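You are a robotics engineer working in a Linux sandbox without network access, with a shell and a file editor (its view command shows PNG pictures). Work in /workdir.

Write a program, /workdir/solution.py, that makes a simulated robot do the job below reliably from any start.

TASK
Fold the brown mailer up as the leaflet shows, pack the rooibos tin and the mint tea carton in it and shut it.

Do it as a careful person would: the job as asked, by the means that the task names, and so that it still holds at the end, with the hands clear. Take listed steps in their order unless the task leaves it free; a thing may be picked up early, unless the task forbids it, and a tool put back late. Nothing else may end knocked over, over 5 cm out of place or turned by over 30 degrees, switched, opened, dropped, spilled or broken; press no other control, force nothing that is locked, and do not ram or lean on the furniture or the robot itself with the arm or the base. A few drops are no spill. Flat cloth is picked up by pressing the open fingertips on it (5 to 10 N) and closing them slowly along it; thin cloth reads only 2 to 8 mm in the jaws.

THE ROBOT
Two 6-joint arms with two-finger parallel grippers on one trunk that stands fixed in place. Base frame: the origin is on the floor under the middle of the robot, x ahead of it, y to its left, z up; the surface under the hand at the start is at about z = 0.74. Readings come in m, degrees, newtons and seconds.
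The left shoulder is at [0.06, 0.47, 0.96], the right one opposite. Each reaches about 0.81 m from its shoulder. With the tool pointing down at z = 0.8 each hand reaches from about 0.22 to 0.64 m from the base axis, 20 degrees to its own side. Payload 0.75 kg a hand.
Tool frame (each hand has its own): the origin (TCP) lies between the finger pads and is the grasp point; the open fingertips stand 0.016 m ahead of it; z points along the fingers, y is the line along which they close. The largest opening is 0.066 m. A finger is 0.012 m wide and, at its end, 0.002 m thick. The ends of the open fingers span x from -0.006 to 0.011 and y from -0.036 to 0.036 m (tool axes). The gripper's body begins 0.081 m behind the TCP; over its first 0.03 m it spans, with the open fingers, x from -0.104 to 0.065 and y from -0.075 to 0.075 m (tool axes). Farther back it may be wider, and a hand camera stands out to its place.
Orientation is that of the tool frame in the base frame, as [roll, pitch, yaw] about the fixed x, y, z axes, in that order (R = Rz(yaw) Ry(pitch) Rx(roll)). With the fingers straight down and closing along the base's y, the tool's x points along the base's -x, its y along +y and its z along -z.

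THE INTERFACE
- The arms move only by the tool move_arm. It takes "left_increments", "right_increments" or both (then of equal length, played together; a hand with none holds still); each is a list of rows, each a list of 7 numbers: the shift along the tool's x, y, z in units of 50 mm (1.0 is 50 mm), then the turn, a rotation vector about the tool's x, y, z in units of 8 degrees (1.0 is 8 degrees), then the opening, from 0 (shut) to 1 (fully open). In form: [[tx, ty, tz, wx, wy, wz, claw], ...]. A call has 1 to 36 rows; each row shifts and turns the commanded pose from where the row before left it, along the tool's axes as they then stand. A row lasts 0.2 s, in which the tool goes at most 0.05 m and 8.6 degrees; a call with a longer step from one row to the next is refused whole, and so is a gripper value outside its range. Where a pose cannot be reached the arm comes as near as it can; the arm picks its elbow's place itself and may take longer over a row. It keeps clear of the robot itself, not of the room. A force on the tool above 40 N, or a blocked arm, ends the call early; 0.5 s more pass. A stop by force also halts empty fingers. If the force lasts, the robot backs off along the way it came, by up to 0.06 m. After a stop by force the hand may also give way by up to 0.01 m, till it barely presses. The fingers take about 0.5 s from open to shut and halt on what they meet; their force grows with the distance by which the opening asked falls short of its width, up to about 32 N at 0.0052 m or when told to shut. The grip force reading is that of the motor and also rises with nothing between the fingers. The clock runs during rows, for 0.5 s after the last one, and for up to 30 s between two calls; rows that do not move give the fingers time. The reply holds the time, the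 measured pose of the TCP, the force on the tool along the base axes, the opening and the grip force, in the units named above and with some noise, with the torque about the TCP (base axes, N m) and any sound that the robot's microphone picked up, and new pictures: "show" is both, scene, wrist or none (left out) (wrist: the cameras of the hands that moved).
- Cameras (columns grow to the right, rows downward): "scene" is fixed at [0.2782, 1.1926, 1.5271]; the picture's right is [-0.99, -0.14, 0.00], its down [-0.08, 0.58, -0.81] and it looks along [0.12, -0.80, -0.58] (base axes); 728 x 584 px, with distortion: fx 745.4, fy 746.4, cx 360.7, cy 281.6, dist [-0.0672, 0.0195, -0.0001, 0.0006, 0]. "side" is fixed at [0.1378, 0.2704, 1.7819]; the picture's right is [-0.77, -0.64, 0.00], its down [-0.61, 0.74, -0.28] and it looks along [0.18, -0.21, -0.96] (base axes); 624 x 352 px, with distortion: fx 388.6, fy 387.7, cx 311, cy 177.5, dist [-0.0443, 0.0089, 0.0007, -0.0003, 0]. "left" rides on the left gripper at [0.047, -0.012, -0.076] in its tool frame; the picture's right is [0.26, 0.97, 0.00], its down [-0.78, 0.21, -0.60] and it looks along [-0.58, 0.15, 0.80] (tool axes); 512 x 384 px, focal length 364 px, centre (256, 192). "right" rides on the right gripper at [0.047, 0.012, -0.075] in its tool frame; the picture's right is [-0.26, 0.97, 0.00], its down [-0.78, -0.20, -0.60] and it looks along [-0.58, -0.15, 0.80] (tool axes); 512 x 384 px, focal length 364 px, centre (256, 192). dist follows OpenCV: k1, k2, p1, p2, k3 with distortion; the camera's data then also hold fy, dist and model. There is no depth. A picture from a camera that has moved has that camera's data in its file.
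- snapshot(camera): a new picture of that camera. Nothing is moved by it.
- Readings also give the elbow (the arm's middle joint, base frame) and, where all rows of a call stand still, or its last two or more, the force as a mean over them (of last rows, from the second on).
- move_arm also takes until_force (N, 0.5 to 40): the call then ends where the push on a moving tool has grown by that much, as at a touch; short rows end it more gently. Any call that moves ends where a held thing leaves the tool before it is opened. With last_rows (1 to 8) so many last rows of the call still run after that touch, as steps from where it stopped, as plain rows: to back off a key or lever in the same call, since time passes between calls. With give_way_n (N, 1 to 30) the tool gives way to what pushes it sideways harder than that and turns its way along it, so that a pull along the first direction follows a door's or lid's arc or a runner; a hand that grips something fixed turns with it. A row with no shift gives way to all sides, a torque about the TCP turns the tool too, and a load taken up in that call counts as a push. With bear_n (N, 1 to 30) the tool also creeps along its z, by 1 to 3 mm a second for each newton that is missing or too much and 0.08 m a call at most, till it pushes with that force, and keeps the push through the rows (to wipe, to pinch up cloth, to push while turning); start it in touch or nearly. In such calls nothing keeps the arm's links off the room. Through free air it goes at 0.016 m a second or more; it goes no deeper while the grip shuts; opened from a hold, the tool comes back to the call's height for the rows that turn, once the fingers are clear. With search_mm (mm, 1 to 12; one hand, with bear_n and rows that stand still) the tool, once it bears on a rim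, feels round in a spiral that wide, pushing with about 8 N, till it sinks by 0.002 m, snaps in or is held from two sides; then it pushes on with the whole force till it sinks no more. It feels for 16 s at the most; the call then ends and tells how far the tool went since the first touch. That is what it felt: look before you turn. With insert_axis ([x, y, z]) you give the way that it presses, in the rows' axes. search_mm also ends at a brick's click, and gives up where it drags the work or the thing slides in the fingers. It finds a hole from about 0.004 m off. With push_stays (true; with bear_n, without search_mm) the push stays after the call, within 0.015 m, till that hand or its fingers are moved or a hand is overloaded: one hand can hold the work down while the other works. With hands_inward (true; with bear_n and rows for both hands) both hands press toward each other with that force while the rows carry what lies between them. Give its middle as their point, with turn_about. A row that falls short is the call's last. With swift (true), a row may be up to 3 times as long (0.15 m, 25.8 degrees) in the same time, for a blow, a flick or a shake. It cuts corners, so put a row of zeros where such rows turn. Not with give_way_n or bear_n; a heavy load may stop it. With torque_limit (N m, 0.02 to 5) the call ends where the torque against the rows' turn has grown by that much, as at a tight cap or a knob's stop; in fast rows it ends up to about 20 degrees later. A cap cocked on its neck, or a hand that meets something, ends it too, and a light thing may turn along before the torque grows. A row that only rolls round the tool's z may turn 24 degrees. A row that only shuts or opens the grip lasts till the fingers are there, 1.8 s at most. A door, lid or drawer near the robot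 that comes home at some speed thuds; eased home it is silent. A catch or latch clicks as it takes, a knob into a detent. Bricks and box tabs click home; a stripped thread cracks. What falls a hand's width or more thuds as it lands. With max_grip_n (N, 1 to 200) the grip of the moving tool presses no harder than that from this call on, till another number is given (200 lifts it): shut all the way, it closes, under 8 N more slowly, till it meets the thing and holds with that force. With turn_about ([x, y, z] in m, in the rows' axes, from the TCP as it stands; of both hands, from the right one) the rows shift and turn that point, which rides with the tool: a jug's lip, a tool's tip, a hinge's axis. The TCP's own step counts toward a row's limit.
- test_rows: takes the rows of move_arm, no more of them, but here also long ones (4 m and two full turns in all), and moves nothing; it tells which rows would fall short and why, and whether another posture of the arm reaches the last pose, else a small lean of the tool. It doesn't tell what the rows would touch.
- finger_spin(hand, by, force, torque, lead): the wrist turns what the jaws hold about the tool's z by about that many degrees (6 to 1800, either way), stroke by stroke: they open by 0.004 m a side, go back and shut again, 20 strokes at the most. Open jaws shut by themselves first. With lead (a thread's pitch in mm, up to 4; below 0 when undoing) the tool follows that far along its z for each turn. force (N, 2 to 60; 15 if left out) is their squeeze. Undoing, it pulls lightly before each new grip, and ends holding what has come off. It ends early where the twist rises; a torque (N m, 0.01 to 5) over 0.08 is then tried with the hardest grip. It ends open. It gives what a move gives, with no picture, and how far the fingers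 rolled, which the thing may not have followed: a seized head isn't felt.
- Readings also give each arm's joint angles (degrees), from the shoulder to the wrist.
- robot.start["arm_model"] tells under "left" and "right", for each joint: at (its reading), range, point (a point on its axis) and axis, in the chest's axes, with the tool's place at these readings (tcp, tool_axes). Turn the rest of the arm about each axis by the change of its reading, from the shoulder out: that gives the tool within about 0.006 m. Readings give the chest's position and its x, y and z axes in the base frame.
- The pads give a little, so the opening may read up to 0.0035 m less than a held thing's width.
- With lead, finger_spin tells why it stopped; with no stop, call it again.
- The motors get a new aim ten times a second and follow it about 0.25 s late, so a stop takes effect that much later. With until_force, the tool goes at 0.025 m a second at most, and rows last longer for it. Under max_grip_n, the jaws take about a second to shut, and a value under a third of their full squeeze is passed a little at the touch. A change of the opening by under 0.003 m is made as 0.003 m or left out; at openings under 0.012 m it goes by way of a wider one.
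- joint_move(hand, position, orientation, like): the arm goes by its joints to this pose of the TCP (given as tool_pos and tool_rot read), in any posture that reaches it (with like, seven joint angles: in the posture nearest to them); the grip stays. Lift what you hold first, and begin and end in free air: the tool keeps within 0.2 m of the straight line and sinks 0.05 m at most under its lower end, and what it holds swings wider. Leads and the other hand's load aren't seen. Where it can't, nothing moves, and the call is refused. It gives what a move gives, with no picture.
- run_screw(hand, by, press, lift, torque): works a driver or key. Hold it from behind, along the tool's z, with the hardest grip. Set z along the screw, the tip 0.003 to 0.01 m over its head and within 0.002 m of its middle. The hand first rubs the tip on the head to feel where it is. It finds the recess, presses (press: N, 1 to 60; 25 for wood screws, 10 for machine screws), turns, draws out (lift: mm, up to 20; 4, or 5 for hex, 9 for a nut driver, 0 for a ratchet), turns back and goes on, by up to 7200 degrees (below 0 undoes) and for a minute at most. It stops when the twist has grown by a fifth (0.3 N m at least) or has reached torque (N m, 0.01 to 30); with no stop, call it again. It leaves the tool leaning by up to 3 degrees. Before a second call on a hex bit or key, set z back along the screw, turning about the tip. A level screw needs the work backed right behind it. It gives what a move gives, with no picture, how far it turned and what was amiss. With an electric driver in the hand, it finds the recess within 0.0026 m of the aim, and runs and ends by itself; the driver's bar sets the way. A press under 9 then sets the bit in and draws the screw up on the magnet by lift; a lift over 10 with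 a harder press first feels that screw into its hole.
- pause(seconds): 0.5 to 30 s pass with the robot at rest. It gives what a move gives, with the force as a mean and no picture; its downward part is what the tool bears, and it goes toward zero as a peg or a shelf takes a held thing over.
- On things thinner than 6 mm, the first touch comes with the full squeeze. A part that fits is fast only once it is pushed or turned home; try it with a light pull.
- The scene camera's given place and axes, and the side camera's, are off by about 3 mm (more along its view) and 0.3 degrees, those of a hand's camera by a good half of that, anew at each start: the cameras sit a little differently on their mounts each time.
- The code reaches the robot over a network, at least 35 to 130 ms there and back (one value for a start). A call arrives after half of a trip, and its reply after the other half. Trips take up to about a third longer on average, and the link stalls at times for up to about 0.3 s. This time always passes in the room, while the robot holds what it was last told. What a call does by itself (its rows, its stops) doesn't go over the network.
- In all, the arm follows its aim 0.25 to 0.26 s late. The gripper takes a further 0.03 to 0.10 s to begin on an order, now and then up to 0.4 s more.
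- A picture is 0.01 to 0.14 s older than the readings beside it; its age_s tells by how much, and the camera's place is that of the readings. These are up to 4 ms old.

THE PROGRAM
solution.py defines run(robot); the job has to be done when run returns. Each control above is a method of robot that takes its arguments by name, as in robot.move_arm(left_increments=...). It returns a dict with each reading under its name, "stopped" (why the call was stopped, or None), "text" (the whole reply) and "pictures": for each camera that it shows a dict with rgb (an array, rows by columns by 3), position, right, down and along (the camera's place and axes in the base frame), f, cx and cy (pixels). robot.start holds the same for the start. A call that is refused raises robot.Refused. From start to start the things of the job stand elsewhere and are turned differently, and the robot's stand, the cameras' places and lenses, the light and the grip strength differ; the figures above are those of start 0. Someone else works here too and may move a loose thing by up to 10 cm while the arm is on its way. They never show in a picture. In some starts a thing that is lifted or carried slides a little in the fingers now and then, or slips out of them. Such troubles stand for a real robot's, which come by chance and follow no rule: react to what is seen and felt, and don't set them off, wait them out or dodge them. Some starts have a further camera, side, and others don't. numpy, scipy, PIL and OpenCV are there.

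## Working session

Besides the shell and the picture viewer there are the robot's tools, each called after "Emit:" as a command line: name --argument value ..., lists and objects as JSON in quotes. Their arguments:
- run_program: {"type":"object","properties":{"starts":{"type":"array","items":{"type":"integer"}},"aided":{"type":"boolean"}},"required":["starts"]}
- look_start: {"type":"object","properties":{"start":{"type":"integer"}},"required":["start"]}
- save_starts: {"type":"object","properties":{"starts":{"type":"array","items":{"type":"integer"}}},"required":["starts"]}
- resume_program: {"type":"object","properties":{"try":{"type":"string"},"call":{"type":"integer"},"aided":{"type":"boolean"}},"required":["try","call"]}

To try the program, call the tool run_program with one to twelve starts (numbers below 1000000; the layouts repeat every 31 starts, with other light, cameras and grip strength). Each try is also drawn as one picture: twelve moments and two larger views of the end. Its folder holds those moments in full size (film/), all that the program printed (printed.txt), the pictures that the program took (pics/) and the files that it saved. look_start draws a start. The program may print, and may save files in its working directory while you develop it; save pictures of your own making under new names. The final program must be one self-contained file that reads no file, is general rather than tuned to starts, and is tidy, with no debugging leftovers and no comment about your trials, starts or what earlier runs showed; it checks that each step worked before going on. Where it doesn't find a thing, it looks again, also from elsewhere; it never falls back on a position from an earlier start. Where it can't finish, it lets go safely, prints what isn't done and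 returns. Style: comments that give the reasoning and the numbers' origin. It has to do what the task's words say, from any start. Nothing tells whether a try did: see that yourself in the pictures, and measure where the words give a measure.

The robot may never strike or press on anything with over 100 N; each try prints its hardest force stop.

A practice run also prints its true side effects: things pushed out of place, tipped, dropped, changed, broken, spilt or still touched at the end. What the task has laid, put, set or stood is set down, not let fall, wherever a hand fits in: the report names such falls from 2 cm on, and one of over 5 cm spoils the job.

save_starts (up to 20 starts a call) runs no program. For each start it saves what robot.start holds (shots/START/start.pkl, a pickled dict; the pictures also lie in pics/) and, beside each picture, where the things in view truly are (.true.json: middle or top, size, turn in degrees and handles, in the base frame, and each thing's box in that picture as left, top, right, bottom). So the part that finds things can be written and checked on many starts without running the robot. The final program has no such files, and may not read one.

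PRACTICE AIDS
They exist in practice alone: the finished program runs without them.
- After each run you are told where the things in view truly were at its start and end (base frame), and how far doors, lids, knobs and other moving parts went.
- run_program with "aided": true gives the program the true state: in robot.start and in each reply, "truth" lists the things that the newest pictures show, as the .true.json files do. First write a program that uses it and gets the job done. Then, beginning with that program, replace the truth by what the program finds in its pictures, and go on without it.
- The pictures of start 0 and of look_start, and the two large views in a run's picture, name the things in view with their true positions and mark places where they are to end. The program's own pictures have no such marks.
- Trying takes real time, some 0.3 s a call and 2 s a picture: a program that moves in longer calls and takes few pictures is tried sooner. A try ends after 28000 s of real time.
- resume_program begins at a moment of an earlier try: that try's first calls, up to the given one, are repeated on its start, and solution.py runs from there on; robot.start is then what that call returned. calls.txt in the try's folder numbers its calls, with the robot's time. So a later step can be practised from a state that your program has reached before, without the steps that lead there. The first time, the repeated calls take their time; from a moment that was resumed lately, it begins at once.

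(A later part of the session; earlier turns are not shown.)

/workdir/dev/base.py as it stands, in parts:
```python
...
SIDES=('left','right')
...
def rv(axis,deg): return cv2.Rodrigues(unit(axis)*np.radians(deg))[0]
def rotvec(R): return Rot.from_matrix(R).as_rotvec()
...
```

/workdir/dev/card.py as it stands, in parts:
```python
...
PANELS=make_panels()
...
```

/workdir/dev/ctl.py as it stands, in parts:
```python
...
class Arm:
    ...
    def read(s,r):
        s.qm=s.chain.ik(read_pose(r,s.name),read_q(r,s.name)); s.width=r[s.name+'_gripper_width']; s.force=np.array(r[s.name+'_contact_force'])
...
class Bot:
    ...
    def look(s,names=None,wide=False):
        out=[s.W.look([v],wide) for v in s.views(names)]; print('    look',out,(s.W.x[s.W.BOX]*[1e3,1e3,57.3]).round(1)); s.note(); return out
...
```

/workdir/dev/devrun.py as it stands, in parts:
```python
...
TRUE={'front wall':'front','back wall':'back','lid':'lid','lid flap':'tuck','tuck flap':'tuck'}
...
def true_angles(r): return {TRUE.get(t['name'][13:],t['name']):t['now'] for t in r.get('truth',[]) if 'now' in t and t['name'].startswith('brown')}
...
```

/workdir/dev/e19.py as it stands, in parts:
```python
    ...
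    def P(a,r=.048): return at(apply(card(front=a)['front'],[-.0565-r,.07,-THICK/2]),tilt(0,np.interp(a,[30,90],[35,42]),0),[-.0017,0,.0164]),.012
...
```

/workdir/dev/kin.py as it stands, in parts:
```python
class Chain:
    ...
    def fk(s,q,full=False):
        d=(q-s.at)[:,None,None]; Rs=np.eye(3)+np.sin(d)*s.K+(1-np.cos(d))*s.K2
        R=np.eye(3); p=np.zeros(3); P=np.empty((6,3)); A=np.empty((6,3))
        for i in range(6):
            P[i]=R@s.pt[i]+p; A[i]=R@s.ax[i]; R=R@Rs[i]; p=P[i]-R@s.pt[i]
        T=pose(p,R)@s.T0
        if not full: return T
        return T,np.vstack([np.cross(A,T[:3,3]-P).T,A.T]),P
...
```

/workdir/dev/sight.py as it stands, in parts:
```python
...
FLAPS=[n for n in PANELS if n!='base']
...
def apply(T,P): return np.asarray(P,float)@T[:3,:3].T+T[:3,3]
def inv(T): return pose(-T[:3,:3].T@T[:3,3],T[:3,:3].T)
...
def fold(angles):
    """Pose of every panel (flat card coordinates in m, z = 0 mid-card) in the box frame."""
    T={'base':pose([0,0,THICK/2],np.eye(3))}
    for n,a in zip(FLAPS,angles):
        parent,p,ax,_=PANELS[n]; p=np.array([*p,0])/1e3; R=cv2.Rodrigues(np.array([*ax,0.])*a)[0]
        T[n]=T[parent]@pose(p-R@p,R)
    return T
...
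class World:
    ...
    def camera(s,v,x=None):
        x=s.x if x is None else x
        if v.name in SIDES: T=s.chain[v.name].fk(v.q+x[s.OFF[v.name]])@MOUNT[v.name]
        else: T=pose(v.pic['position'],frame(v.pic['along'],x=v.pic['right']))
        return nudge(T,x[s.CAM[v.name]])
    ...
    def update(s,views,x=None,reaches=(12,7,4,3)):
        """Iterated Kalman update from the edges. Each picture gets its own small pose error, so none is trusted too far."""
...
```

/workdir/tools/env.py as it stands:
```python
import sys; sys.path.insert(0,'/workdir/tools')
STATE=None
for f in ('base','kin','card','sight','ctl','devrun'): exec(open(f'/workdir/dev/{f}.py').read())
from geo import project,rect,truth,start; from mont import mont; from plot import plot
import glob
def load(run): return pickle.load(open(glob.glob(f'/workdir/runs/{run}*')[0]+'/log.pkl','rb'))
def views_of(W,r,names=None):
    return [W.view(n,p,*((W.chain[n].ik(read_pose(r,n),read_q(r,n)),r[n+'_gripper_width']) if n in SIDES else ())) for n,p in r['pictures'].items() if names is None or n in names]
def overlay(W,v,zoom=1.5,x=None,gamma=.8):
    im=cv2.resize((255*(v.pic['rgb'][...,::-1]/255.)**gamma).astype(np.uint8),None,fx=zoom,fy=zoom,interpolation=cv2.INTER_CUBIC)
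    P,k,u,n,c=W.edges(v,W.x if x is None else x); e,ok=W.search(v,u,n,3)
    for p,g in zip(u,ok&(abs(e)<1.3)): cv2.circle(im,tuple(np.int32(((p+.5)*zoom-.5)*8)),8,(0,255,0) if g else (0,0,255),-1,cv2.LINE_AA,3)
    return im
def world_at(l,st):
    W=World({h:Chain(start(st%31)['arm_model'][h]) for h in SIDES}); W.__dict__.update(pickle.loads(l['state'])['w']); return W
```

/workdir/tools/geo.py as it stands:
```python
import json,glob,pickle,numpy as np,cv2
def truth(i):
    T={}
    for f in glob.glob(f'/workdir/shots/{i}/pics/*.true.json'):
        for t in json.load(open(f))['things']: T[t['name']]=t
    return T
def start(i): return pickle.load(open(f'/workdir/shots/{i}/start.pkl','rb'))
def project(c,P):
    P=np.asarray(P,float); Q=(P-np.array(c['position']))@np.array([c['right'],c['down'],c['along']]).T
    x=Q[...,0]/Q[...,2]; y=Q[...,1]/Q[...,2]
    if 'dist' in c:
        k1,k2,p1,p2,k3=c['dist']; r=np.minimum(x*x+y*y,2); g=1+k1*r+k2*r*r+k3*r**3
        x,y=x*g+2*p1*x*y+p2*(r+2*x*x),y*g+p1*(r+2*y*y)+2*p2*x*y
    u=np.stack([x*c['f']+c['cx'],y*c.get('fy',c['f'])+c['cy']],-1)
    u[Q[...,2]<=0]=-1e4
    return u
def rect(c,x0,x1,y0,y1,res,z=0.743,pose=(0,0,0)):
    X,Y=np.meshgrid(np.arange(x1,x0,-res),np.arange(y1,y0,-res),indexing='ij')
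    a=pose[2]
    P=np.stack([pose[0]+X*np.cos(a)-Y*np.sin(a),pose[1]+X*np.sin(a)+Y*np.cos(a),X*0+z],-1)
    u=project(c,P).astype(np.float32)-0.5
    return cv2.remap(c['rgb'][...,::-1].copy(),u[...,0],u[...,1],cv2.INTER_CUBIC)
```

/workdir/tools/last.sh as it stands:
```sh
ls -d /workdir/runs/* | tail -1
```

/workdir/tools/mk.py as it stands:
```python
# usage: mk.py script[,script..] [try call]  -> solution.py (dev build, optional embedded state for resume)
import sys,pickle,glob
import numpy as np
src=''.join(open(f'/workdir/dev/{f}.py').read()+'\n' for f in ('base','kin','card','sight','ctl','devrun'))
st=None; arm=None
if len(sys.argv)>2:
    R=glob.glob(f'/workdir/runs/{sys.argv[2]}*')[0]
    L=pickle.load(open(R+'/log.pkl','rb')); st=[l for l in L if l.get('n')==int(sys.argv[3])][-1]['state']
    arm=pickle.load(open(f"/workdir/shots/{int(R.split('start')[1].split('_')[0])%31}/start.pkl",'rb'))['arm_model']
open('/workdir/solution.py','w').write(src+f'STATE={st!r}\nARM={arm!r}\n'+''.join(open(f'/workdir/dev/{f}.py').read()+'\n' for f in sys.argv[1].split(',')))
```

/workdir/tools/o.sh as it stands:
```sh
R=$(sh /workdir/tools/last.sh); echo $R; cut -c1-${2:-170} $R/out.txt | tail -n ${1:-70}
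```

```bash
cd /workdir; cat >> tools/env.py <<'E'
def true_state(r,prev=None):
    """box pose (x,y,yaw rad) fitted to all pivots and middles, and hinge angles"""
    from scipy.optimize import least_squares
    A=dict(prev or {}); A.update(true_angles(r)); t={x['name']:x for x in r['truth']}; S=fold(np.radians([A.get(f,0) for f in FLAPS])); P=[];Q=[]
    for x in r['truth']:
        n=TRUE.get(x['name'][13:])
        if n and 'pivot' in x and PANELS[n][0]=='base': P.append([PANELS[n][1][0]/1e3,PANELS[n][1][1]/1e3]); Q.append(x['pivot'][:2])
        if n and n.startswith('inner') : P.append(apply(S[n],[0,.199*(1 if n[-1]=='L' else -1),0])[:2]); Q.append(x['centre'][:2])
    m=t.get('brown mailer')
    if m is None: return None,A
    P.append([0,0]); Q.append(m['centre'][:2]); P,Q=np.array(P),np.array(Q)
    f=lambda x:np.r_[(P@rv(Z,np.degrees(x[2]))[:2,:2].T+x[:2]-Q).ravel(),.06*(x[2]-np.radians(m['yaw']+90))]
    return least_squares(f,[*m['centre'][:2],np.radians(m['yaw']+90)]).x,A
E
cat > tmp/d3.py <<'E'
exec(open('tools/env.py').read())
A={}
for run,ns in (('022',(1,2,3,4,5,6)),('026',(7,12,14,18,20)),('027',(24,31,32))):
  for l in load(run):
    r=l['r']
    if not r['pictures']: continue
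    x,A=true_state(r,A)
    if l['n'] not in ns: continue
    for h in SIDES:
        if h not in r['pictures']: continue
        W=world_at(load('022')[5],18); W.x[36:39]=x; W.x[39:]=np.radians([A.get(f,0) for f in FLAPS]); W.P=np.eye(55)*1e-12
        W.P[W.CAM[h],W.CAM[h]]=np.diag([.005]*3+[.01]*3)**2; v=views_of(W,r,[h])[0]; C0=W.camera(v); g=W.look([v]); C1=W.camera(v)
        T=W.chain[h].fk(v.q+W.x[W.OFF[h]]); D=C1@inv(C0)
        print(run,l['n'],h[0],g,'q',np.degrees(v.q).round().astype(int),'dTCP',((apply(D,T[:3,3])-T[:3,3])*1e3).round(1),'rot',np.degrees(rotvec(D[:3,:3])).round(2))
W=world_at(load('022')[5],18); print(np.degrees(W.x[:6]),np.degrees(np.sqrt(np.diag(W.P)[:6])),W.x[36:39],np.sqrt(np.diag(W.P)[36:39]))
E
python3 tmp/d3.py
```

```text
022 1 l (202, 215) q [ 58   7 104   0  68  40] dTCP [ 0.3  1.2 -0.2] rot [-0.02  0.01  0.01]
022 1 r (210, 219) q [ 55   6 106   0  68  33] dTCP [-0.3  0.8 -0.4] rot [-0.08 -0.03  0.01]
022 2 l (115, 132) q [43 26 93 15 76 28] dTCP [-1.1  0.3  0.8] rot [-0.01 -0.42 -0.16]
022 2 r (118, 137) q [40 26 92 15 78 26] dTCP [-1.4  1.   1. ] rot [ 0.18 -0.44  0.02]
022 3 l (150, 176) q [ 59  20 109   0  51  70] dTCP [ 1.4 -0.1 -1.7] rot [ 0.28 -0.32  0.29]
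022 3 r (143, 173) q [ 56  19 111   1  49  67] dTCP [ 1.3  1.7 -2.4] rot [-0.43 -0.42 -0.38]
022 4 l (158, 182) q [ 39  11 125  28  33  -2] dTCP [-1.2  0.3  2.5] rot [0.33 0.2  0.28]
022 4 r (160, 181) q [ 34  13 122  31  37  -7] dTCP [-0.7  1.   1.7] rot [-0.4  -0.13 -0.31]
022 5 l (262, 291) q [ 49   9 116   0  54 -25] dTCP [ 0.2  0.3 -1.1] rot [-0.03  0.01  0.05]
022 5 r (245, 271) q [ 45   9 116   2  54 -29] dTCP [-0.   1.4 -1. ] rot [-0.03 -0.06 -0.05]
022 6 l (271, 295) q [ 42  23  96   1  61 -82] dTCP [-0.4  1.1 -0.2] rot [-0.07 -0.1  -0.06]
022 6 r (259, 284) q [ 40  23  95   2  62 -84] dTCP [-0.4  0.8 -0.1] rot [-0.09 -0.04  0.01]
026 7 l (39, 45) q [37 49 65  8 61 34] dTCP [1.7 2.8 0.1] rot [ 0.22 -0.   -0.02]
026 7 r (4, 5) q [ 42  56  48  12  69 129] dTCP [ 0. -0.  0.] rot [0. 0. 0.]
026 12 l (316, 355) q [ 18  25 114  79  51 139] dTCP [-1.   0.5 -0.6] rot [-0.11 -0.37  0.18]
026 12 r (53, 55) q [  63   43   74    2   63 -116] dTCP [ 1.4 -0.2 -0.1] rot [-0.05 -0.18 -0.08]
026 14 l (206, 288) q [ 21  41 104  86  49 132] dTCP [-0.4  1.1  2.3] rot [ 0.21 -0.2   0.17]
026 18 l (54, 101) q [ 28  41 102  91  55  91] dTCP [1.  2.3 0.6] rot [-0.09 -0.24  0.36]
026 20 l (14, 26) q [ 31  35 113 101  55  45] dTCP [0. 0. 0.] rot [0. 0. 0.]
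027 24 r (309, 356) q [ 26   3 133  40  39 -91] dTCP [ 1.5  2.5 -1. ] rot [-0.01  0.02  0.14]
027 31 l (109, 110) q [ 23  24 128 100  57  29] dTCP [ 0.2 -0.1 -1.1] rot [-0.21 -0.35  0.26]
027 32 l (200, 346) q [ 30   2 135  39  36 -90] dTCP [-1.7 -3.5 -1.8] rot [-0.08 -0.8   0.09]
027 32 r (316, 425) q [ 26   3 132  39  39 -91] dTCP [-0.1  4.4 -1.8] rot [ 0.08 -0.65  0.1 ]
[ 0.6011  0.1703 -0.2087 -0.7161 -0.1378  1.9434] [0.1334 0.1781 0.2628 0.0631 0.1372 0.2144] [ 0.304  -0.0075  0.0407] [0.0009 0.0009 0.0017]
```

```bash
cd /workdir; cat > tmp/d3.py <<'E'
exec(open('tools/env.py').read())
A={}; ims=[]
for run,ns in (('026',()),('027',(32,))):
  for l in load(run):
    r=l['r']
    if not r['pictures']: continue
    x,A=true_state(r,A)
    if l['n'] not in ns: continue
    print(x,A,[(t['name'][13:],t['centre'][2]) for t in r['truth'] if t['name'].startswith('brown') and 'centre' in t])
    for h in SIDES:
        W=world_at(load('022')[5],18); W.x[36:39]=x; W.x[39:]=np.radians([A.get(f,0) for f in FLAPS])
        v=views_of(W,r,[h])[0]; ims.append(overlay(W,v,2)[:,200:900]); print(v.pic.get('age_s'))
cv2.imwrite('tmp/v.png',np.hstack(ims))
E
python3 tmp/d3.py
```

```text
[ 0.3082 -0.006   0.0249] {'wingL': 3.2, 'lid': -0.3, 'wingR': 0.2, 'back': 83.5, 'tuck': 0.1, 'bearL': -0.9, 'bearR': -1.3, 'outerL': 0.2, 'outerR': 0.1, 'innerL': 0.0, 'topR': -0.0, 'front': 0.2, 'fearR': 0.0, 'fearL': 1.2, 'topL': 0.2, 'innerR': -0.0} [('', 0.741), ('left inner wall', 0.742), ('right inner wall', 0.742), ('left wall top', 0.742), ('right wall top', 0.742), ('right lid wing', 0.858), ('left lid wing', 0.859), ('right outer wall', 0.742), ('left outer wall', 0.742), ('right back ear', 0.771), ('left back ear', 0.771), ('left front ear', 0.742), ('right front ear', 0.742)]
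0.075
0.073
```

View /workdir/tmp/v.png

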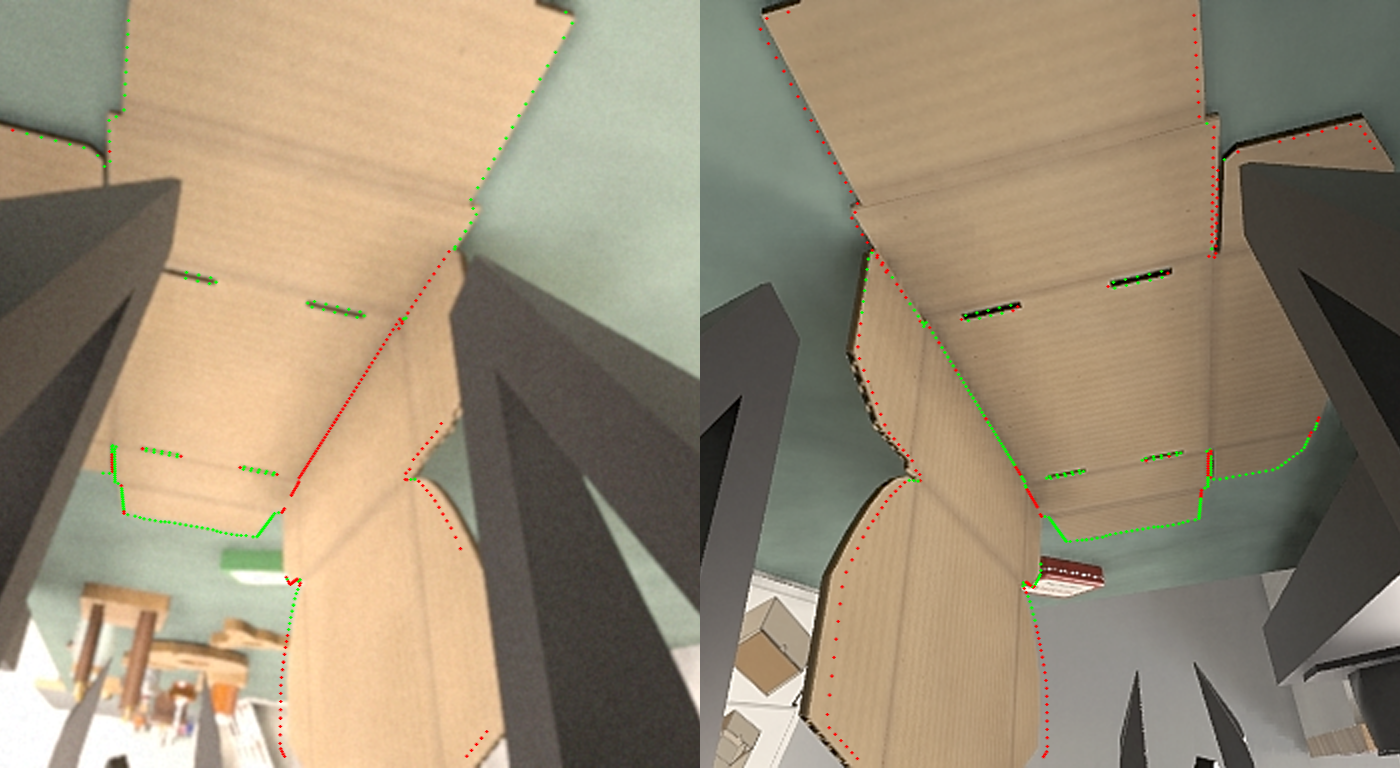

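```bash
cd /workdir; python3 tools/mk.py steps,e19 027 32
```

```text
(no output)
```

Emit:
resume_program --try "027_start18" --call 32 --aided true

```text
start 18: the program ran to its end; ended at 163 s after 18 calls; force stops 0; side effects: none; picture: runs/029_start18/film.png
truly, at the start (base frame, m): brown mailer middle [0.304, -0.007, 0.741], turned -88.0 degrees; rooibos tin middle [0.378, 0.31, 0.749], turned -57.0 degrees; brown mailer inside top [0.308, -0.006, 0.743], turned -88.0 degrees; mint tea carton middle [0.396, -0.294, 0.749], turned 32.0 degrees; brown mailer right back ear middle [0.396, -0.123, 0.741], turned to 0.0 degrees (shut 90.0, open 0.0); brown mailer right wall top middle [0.311, -0.171, 0.741], turned to 0.0 degrees (shut 90.0, open 0.0); brown mailer right inner wall middle [0.312, -0.206, 0.741], turned to 0.0 degrees (shut 90.0, open 0.0); brown mailer right outer wall middle [0.31, -0.137, 0.741], turned to -0.0 degrees (shut 90.0, open 0.0); brown mailer right lid wing middle [0.483, -0.11, 0.741], turned to 0.0 degrees (shut 90.0, open 0.0); brown mailer right front ear middle [0.223, -0.13, 0.741], turned to -0.0 degrees (shut 90.0, open 0.0); brown mailer left inner wall middle [0.296, 0.192, 0.741], turned to 0.0 degrees (shut 90.0, open 0.0); brown mailer back wall middle [0.392, -0.003, 0.741], turned to -0.0 degrees (shut 90.0, open 0.0); brown mailer left wall top middle [0.298, 0.158, 0.741], turned to 0.0 degrees (shut 90.0, open 0.0); brown mailer left back ear middle [0.386, 0.117, 0.741], turned to 0.0 degrees (shut 90.0, open 0.0); brown mailer left outer wall middle [0.299, 0.123, 0.741], turned to -0.0 degrees (shut 90.0, open 0.0); brown mailer lid middle [0.479, 0.0, 0.741], turned to -0.0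 degrees (shut 90.0, open 0.0)
truly, at the end (base frame, m): brown mailer middle [0.439, -0.003, 0.742], turned -93.0 degrees; rooibos tin middle [0.378, 0.31, 0.749], turned -57.0 degrees; brown mailer inside top [0.443, -0.003, 0.743], turned -93.0 degrees; mint tea carton middle [0.396, -0.294, 0.749], turned 32.0 degrees; brown mailer right inner wall middle [0.427, -0.201, 0.742], turned to 0.0 degrees (shut 90.0, open 0.0); brown mailer left inner wall middle [0.45, 0.196, 0.742], turned to -0.0 degrees (shut 90.0, open 0.0); brown mailer right wall top middle [0.429, -0.167, 0.742], turned to 0.1 degrees (shut 90.0, open 0.0); brown mailer left wall top middle [0.448, 0.162, 0.742], turned to 0.2 degrees (shut 90.0, open 0.0); brown mailer left front ear middle [0.386, 0.121, 0.771], turned to -0.6 degrees (shut 90.0, open 0.0); brown mailer right lid wing middle [0.521, -0.118, 0.855], turned to 0.2 degrees (shut 90.0, open 0.0); brown mailer right front ear middle [0.372, -0.119, 0.771], turned to -0.6 degrees (shut 90.0, open 0.0); brown mailer right outer wall middle [0.431, -0.132, 0.742], turned to 0.0 degrees (shut 90.0, open 0.0); brown mailer left outer wall middle [0.446, 0.127, 0.741], turned to -0.0 degrees (shut 90.0, open 0.0); brown mailer right back ear middle [0.497, -0.126, 0.77], turned to -1.1 degrees (shut 90.0, open 0.0); brown mailer left lid wing middle [0.533, 0.102, 0.856], turned to 2.7 degrees (shut 90.0, open 0.0); brown mailer left back ear middle [0.511, 0.113, 0.77], turned to -0.9 degrees (shut 90.0, open 0.0)
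truly, parts that move: brown mailer right back ear turns from 90 (shut) to 0 (open) degrees: 0 at the start, -1.3 to 0 on the way, -1.1 at the end; brown mailer right wall top turns from 90 (shut) to 0 (open) degrees: 0 at the start, 0 to 0.1 on the way, 0.1 at the end; brown mailer right inner wall turns from 90 (shut) to 0 (open) degrees: 0 at the start, 0 to 0 on the way, 0 at the end; brown mailer right outer wall turns from 90 (shut) to 0 (open) degrees: -0 at the start, -0 to 0.4 on the way, 0 at the end; brown mailer right lid wing turns from 90 (shut) to 0 (open) degrees: 0 at the start, 0 to 0.2 on the way, 0.2 at the end; brown mailer right front ear turns from 90 (shut) to 0 (open) degrees: -0 at the start, -13.8 to -0 on the way, -0.6 at the end; brown mailer left inner wall turns from 90 (shut) to 0 (open) degrees: 0 at the start, 0 to 0 on the way, -0 at the end; brown mailer back wall turns from 90 (shut) to 0 (open) degrees: -0 at the start, -0 to 81.1 on the way, 74.2 at the end
```

```bash
cd /workdir; sh tools/o.sh
```

```text
/workdir/runs/029_start18
    look [(367, 434), (225, 360)] [308.1  -8.2   1.3]
    est back=80 lid=3 wingL=3
#33 over r -20 2 51 e 2 -1 1 F -5 -11 1 w66 | T 308 -6 1 back=81 wingL=3
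#34 press r -21 2 19 e 1 -1 -1 F 2 5 18 w66 | T 308 -6 1 back=81 wingL=3
#35 drag r 101 9 19 e 1 0 -1 F -14 -12 12 w66 | 
#36 over r 6 -40 60 e 1 0 2 F -9 -11 0 w66 | T 421 2 1 back=75
#37 over l -92 73 70 e 2 0 0 F -4 8 1 w40 | T 421 2 1 back=75
    look [(80, 96)] [418.6  -2.1   0.5]
    est back=80 lid=3 wingL=3
#38 press r 17 -42 18 e 2 -2 0 F 12 17 27 w66 | T 421 2 1 back=75
#39 pry l -64 74 66 e 0 1 -4 F -10 4 -1 w66 | T 424 0 -1 back=75 front=46
#40 free l -96 72 70 e 3 -1 0 F 6 -11 -4 w66 | T 423 0 -1 back=75 front=20
   CLOSE under: left stand 0
#41 under l -115 69 34 e -5 -1 -1 F -10 5 -4 w11 | T 423 0 -1 back=75 front=29
#42 a60 l -90 68 59 e 3 -2 5 F -6 2 -4 w12 | T 423 0 -1 back=75 front=63
#43 a92 l -62 74 60 e 6 4 -1 F -8 7 3 w12 | T 423 -1 -1 back=75 front=94
   CLOSE a124: hands 5
#44 a124 l -41 73 46 e 2 3 -7 F -7 6 6 w12 | T 423 -1 -1 back=75 front=125 wingL=3
   CLOSE leave: hands 5
#45 leave r 16 -239 108 e 1 1 0 F 8 6 -3 w66 | T 424 -1 -1 back=74 front=127 wingL=3
#46 a152 l -26 69 38 e 1 -1 2 F -9 9 21 w11 | T 432 -4 -1 back=74 fearL=-5 fearR=-5 front=140 wingL=3
#47 wait l -24 69 37 e 3 -1 1 F -6 6 17 w11 | T 432 -5 -1 back=74 fearL=-14 fearR=-14 front=143 wingL=3
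#48 back l -87 70 55 e 3 0 -1 F 4 -9 -5 w12 | T 439 -3 -3 back=74 front=84
#49 up l -87 91 136 e 2 1 0 F 3 -9 -4 w12 | T 439 -3 -3 front=84 wingL=3
#50 watch l 2 249 120 e 2 -1 0 F 10 -4 -3 w66 | #50 watch r 0 -250 120 e 0 0 0 F 8 3 -5 w66 | T 439 -3 -3 wingL=3
    look [(357, 443), (238, 382)] [438.1  -4.8  -3.5]
    est front=84 back=73 lid=3 wingL=3
```

```bash
cd /workdir; ls; wc -l dev/*.py tools/*.py
```

```text
dev
pics
runs
shots
solution.py
start0
tmp
tools
   37 dev/base.py
   22 dev/card.py
  126 dev/ctl.py
   15 dev/devrun.py
   18 dev/e1.py
   23 dev/e10.py
   12 dev/e11.py
   15 dev/e12.py
   16 dev/e13.py
   17 dev/e14.py
   13 dev/e15.py
   18 dev/e16.py
    7 dev/e17.py
   17 dev/e18.py
   21 dev/e19.py
   14 dev/e2.py
   20 dev/e3.py
   26 dev/e4.py
   21 dev/e5.py
   31 dev/e6.py
   15 dev/e7.py
   12 dev/e8.py
   25 dev/e9.py
   47 dev/kin.py
   17 dev/mv.py
  224 dev/sight.py
   47 dev/steps.py
   67 tools/clr.py
   14 tools/dry.py
   28 tools/env.py
   22 tools/geo.py
   10 tools/mk.py
   16 tools/mont.py
   11 tools/pics.py
   12 tools/plot.py
 1056 total
```

```bash
cd /workdir; cat dev/base.py dev/kin.py dev/card.py
```

```text
import numpy as np, cv2, pickle, time
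from scipy.spatial.transform import Rotation as Rot
np.set_printoptions(precision=4, suppress=True, linewidth=200)
SIDES=('left','right')
X,Y,Z=np.eye(3)
def pose(p,R=np.eye(3)):
    T=np.eye(4); T[:3,:3]=R; T[:3,3]=p; return T
def unit(v):
    v=np.asarray(v,float); return v/np.linalg.norm(v)
def frame(z,x=None,y=None):
    z=unit(z)
    if x is not None:
        x=unit(np.asarray(x,float)-z*np.dot(x,z)); y=np.cross(z,x)
    else:
        y=unit(np.asarray(y,float)-z*np.dot(y,z)); x=np.cross(y,z)
    return np.array([x,y,z]).T
def rv(axis,deg): return cv2.Rodrigues(unit(axis)*np.radians(deg))[0]
def rotvec(R): return Rot.from_matrix(R).as_rotvec()
DOWN=frame([0,0,-1],x=[-1,0,0])
def read_pose(r,s): return pose(r[s+'_tool_pos'],Rot.from_euler('xyz',r[s+'_tool_rot'],degrees=True).as_matrix())
def between(A,B,t):
    return pose(A[:3,3]*(1-t)+B[:3,3]*t,A[:3,:3]@cv2.Rodrigues(rotvec(A[:3,:3].T@B[:3,:3])*t)[0])
def gap(A,B):
    return np.linalg.norm(A[:3,3]-B[:3,3]),np.degrees(np.linalg.norm(rotvec(A[:3,:3].T@B[:3,:3])))
def row(A,B,g):
    D=np.linalg.inv(A)@B
    return [*(D[:3,3]/0.05),*(np.degrees(rotvec(D[:3,:3]))/8),float(g)]
def at(p,R,tip): return pose(np.asarray(p,float)-R@np.asarray(tip,float),R)
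def mirror(T):
    M=np.diag([1,-1,1.]); return pose(M@T[:3,3],M@T[:3,:3]@M)
def sided(h,T): return T if h=='left' else mirror(T)
def other(h): return 'right' if h=='left' else 'left'
def tilt(az,deg,yaw):
    """Fingers down, turned by yaw, then leant by deg so that they point toward azimuth az."""
    return rv([np.sin(np.radians(az)),-np.cos(np.radians(az)),0],deg)@rv(Z,yaw)@DOWN
def shifted(T,d): return pose(T[:3,3]+d,T[:3,:3])
class Failed(Exception): pass
class Chain:
    J=[0,1,3,4,5,6]
    def __init__(s,m,chest=(0,0,0.96)):
        s.at=np.radians(np.array(m['at'])[s.J]); s.lim=np.radians(np.array(m['range'])[s.J])
        s.pt=np.array(m['point'])[s.J]+chest; s.ax=np.array([unit(m['axis'][j]) for j in s.J])
        U,_,V=np.linalg.svd(np.array(m['tool_axes']).T)
        s.T0=pose(np.array(m['tcp'])+chest,U@V)
        s.K=np.array([[[0,-a[2],a[1]],[a[2],0,-a[0]],[-a[1],a[0],0]] for a in s.ax]); s.K2=s.K@s.K
    def fk(s,q,full=False):
        d=(q-s.at)[:,None,None]; Rs=np.eye(3)+np.sin(d)*s.K+(1-np.cos(d))*s.K2
        R=np.eye(3); p=np.zeros(3); P=np.empty((6,3)); A=np.empty((6,3))
        for i in range(6):
            P[i]=R@s.pt[i]+p; A[i]=R@s.ax[i]; R=R@Rs[i]; p=P[i]-R@s.pt[i]
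        T=pose(p,R)@s.T0
        if not full: return T
        return T,np.vstack([np.cross(A,T[:3,3]-P).T,A.T]),P
    def ik(s,T,q,n=40):
        q=np.array(q,float)
        for _ in range(n):
            C,J,_=s.fk(q,True)
            e=np.r_[T[:3,3]-C[:3,3],rotvec(T[:3,:3]@C[:3,:3].T)]
            if np.abs(e).max()<1e-6: break
            d=J.T@np.linalg.solve(J@J.T+1e-6*np.eye(6),e)
            q+=d*min(1,0.4/np.abs(d).max())
        return q
    def posture(s,T):
        """Joint angles for a pose with the elbow up and the wrist bent down."""
        w=T[:3,3]-.2*T[:3,2]-s.pt[0]; a=-np.arctan2(w[1],w[0]); q=np.array([a,.5,1.4,0,1.2,0])
        q[5]=min(np.radians(np.arange(-180,180,60)),key=lambda r:gap(s.fk(np.r_[q[:5],r]),T)[1])
        q=s.ik(T,q)
        if q[4]<0: q[3:]=q[3]+np.pi,-q[4],q[5]+np.pi
        return (q+np.pi)%(2*np.pi)-np.pi
    def room(s,q): return np.degrees(np.minimum(q-s.lim[:,0],s.lim[:,1]-q).min())
def read_q(r,h): return np.radians(np.array(r[h+'_joint angles'])[Chain.J])
BULK=np.array([[(-35,-77,-112),(27,77,-70)],[(-35,-25,-215),(25,25,-112)],[(-112,-22,-150),(-35,22,-93)],[(27,-32,-97),(63,32,-72)]])/1e3
def hand_boxes(w):
    finger=np.array([[(-26,5,-70),(24,32,-40)],[(-18,3,-40),(17,22,-10)],[(-10,0,-10),(13,12,16)]])/1e3+[0,w/2,0]
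    return np.concatenate([BULK,finger,np.sort(finger*[1,-1,1],1)])
_CORNERS=np.array([p for p in np.ndindex(4,4,4) if sum(v in (0,3) for v in p)>=2])/3
def hand_points(w):
    b=hand_boxes(w); return (b[:,None,0]+_CORNERS*(b[:,1]-b[:,0])[:,None]).reshape(-1,3)
def spacing(A,wa,B,wb):
    """Least distance between two hands."""
    def one(A,wa,B,wb):
        D=np.linalg.inv(B)@A; p=(hand_points(wa)@D[:3,:3].T+D[:3,3])[:,None]; b=hand_boxes(wb)
        return np.maximum(b[:,0]-p,p-b[:,1]).max(2).min()
    return min(one(A,wa,B,wb),one(B,wb,A,wa))
THICK=0.0028
def _arc(cx,cy,r,a0,a1,n=5): return [(cx+r*np.cos(a),cy+r*np.sin(a)) for a in np.radians(np.linspace(a0,a1,n))]
def _sym(half): return half+[(x,-y) for x,y in half[::-1]]
def make_panels():
    P={}
    P['base']=(None,None,None,_sym([(-56.5,98.3),(56.5,98.3)]))
    P['front']=('base',(-56.5,0),(0,1),_sym(_arc(-119,0,10,0,90)+[(-119,95),(-56.5,95)]))
    P['back']=('base',(56.5,0),(0,-1),_sym([(56.5,95),(119.5,95)]))
    P['lid']=('back',(119.5,0),(0,-1),_sym([(119.5,88),(229.2,88)]))
    P['tuck']=('lid',(229.2,0),(0,-1),_sym([(229.2,83.3)]+_arc(268,65.3,18,90,0)))
    for n,s in (('L',1),('R',-1)):
        m=lambda pts:[(x,s*y) for x,y in pts]
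        ear=[(59,95),(59,142.7),(63,146.6),(101,146.6),(115.6,120.5),(117.5,95)]
        P['fear'+n]=('front',(0,95*s),(s,0),m([(-x,y) for x,y in ear]))
        P['bear'+n]=('back',(0,95*s),(s,0),m(ear))
        P['wing'+n]=('lid',(0,87*s),(s,0),m([(121.7,88),(126,101),(137.5,115.7),(152.5,130),(168.7,141.3),(204.5,141.3),(223,88)]))
        P['outer'+n]=('base',(0,98.3*s),(s,0),m([(-57.5,98.3),(-57.5,161.4),(57.5,161.4),(57.5,98.3)]))
        P['top'+n]=('outer'+n,(0,161.4*s),(s,0),m([(-53.3,161.4),(-53.1,168.1),(53.1,168.1),(53.3,161.4)]))
        P['inner'+n]=('top'+n,(0,168.1*s),(s,0),m([(-53.1,168.1),(-51,228.6),(-40,228.6),(-38,231.6),(-21,231.6),(-19,228.6),(19,228.6),(21,231.6),(38,231.6),(40,228.6),(51,228.6),(53.1,168.1)]))
    return P
PANELS=make_panels()
SLOTS=[[(x*18,s*89.5),(x*41,s*89.5),(x*41,s*93.5),(x*18,s*93.5)] for x in (1,-1) for s in (1,-1)]
```

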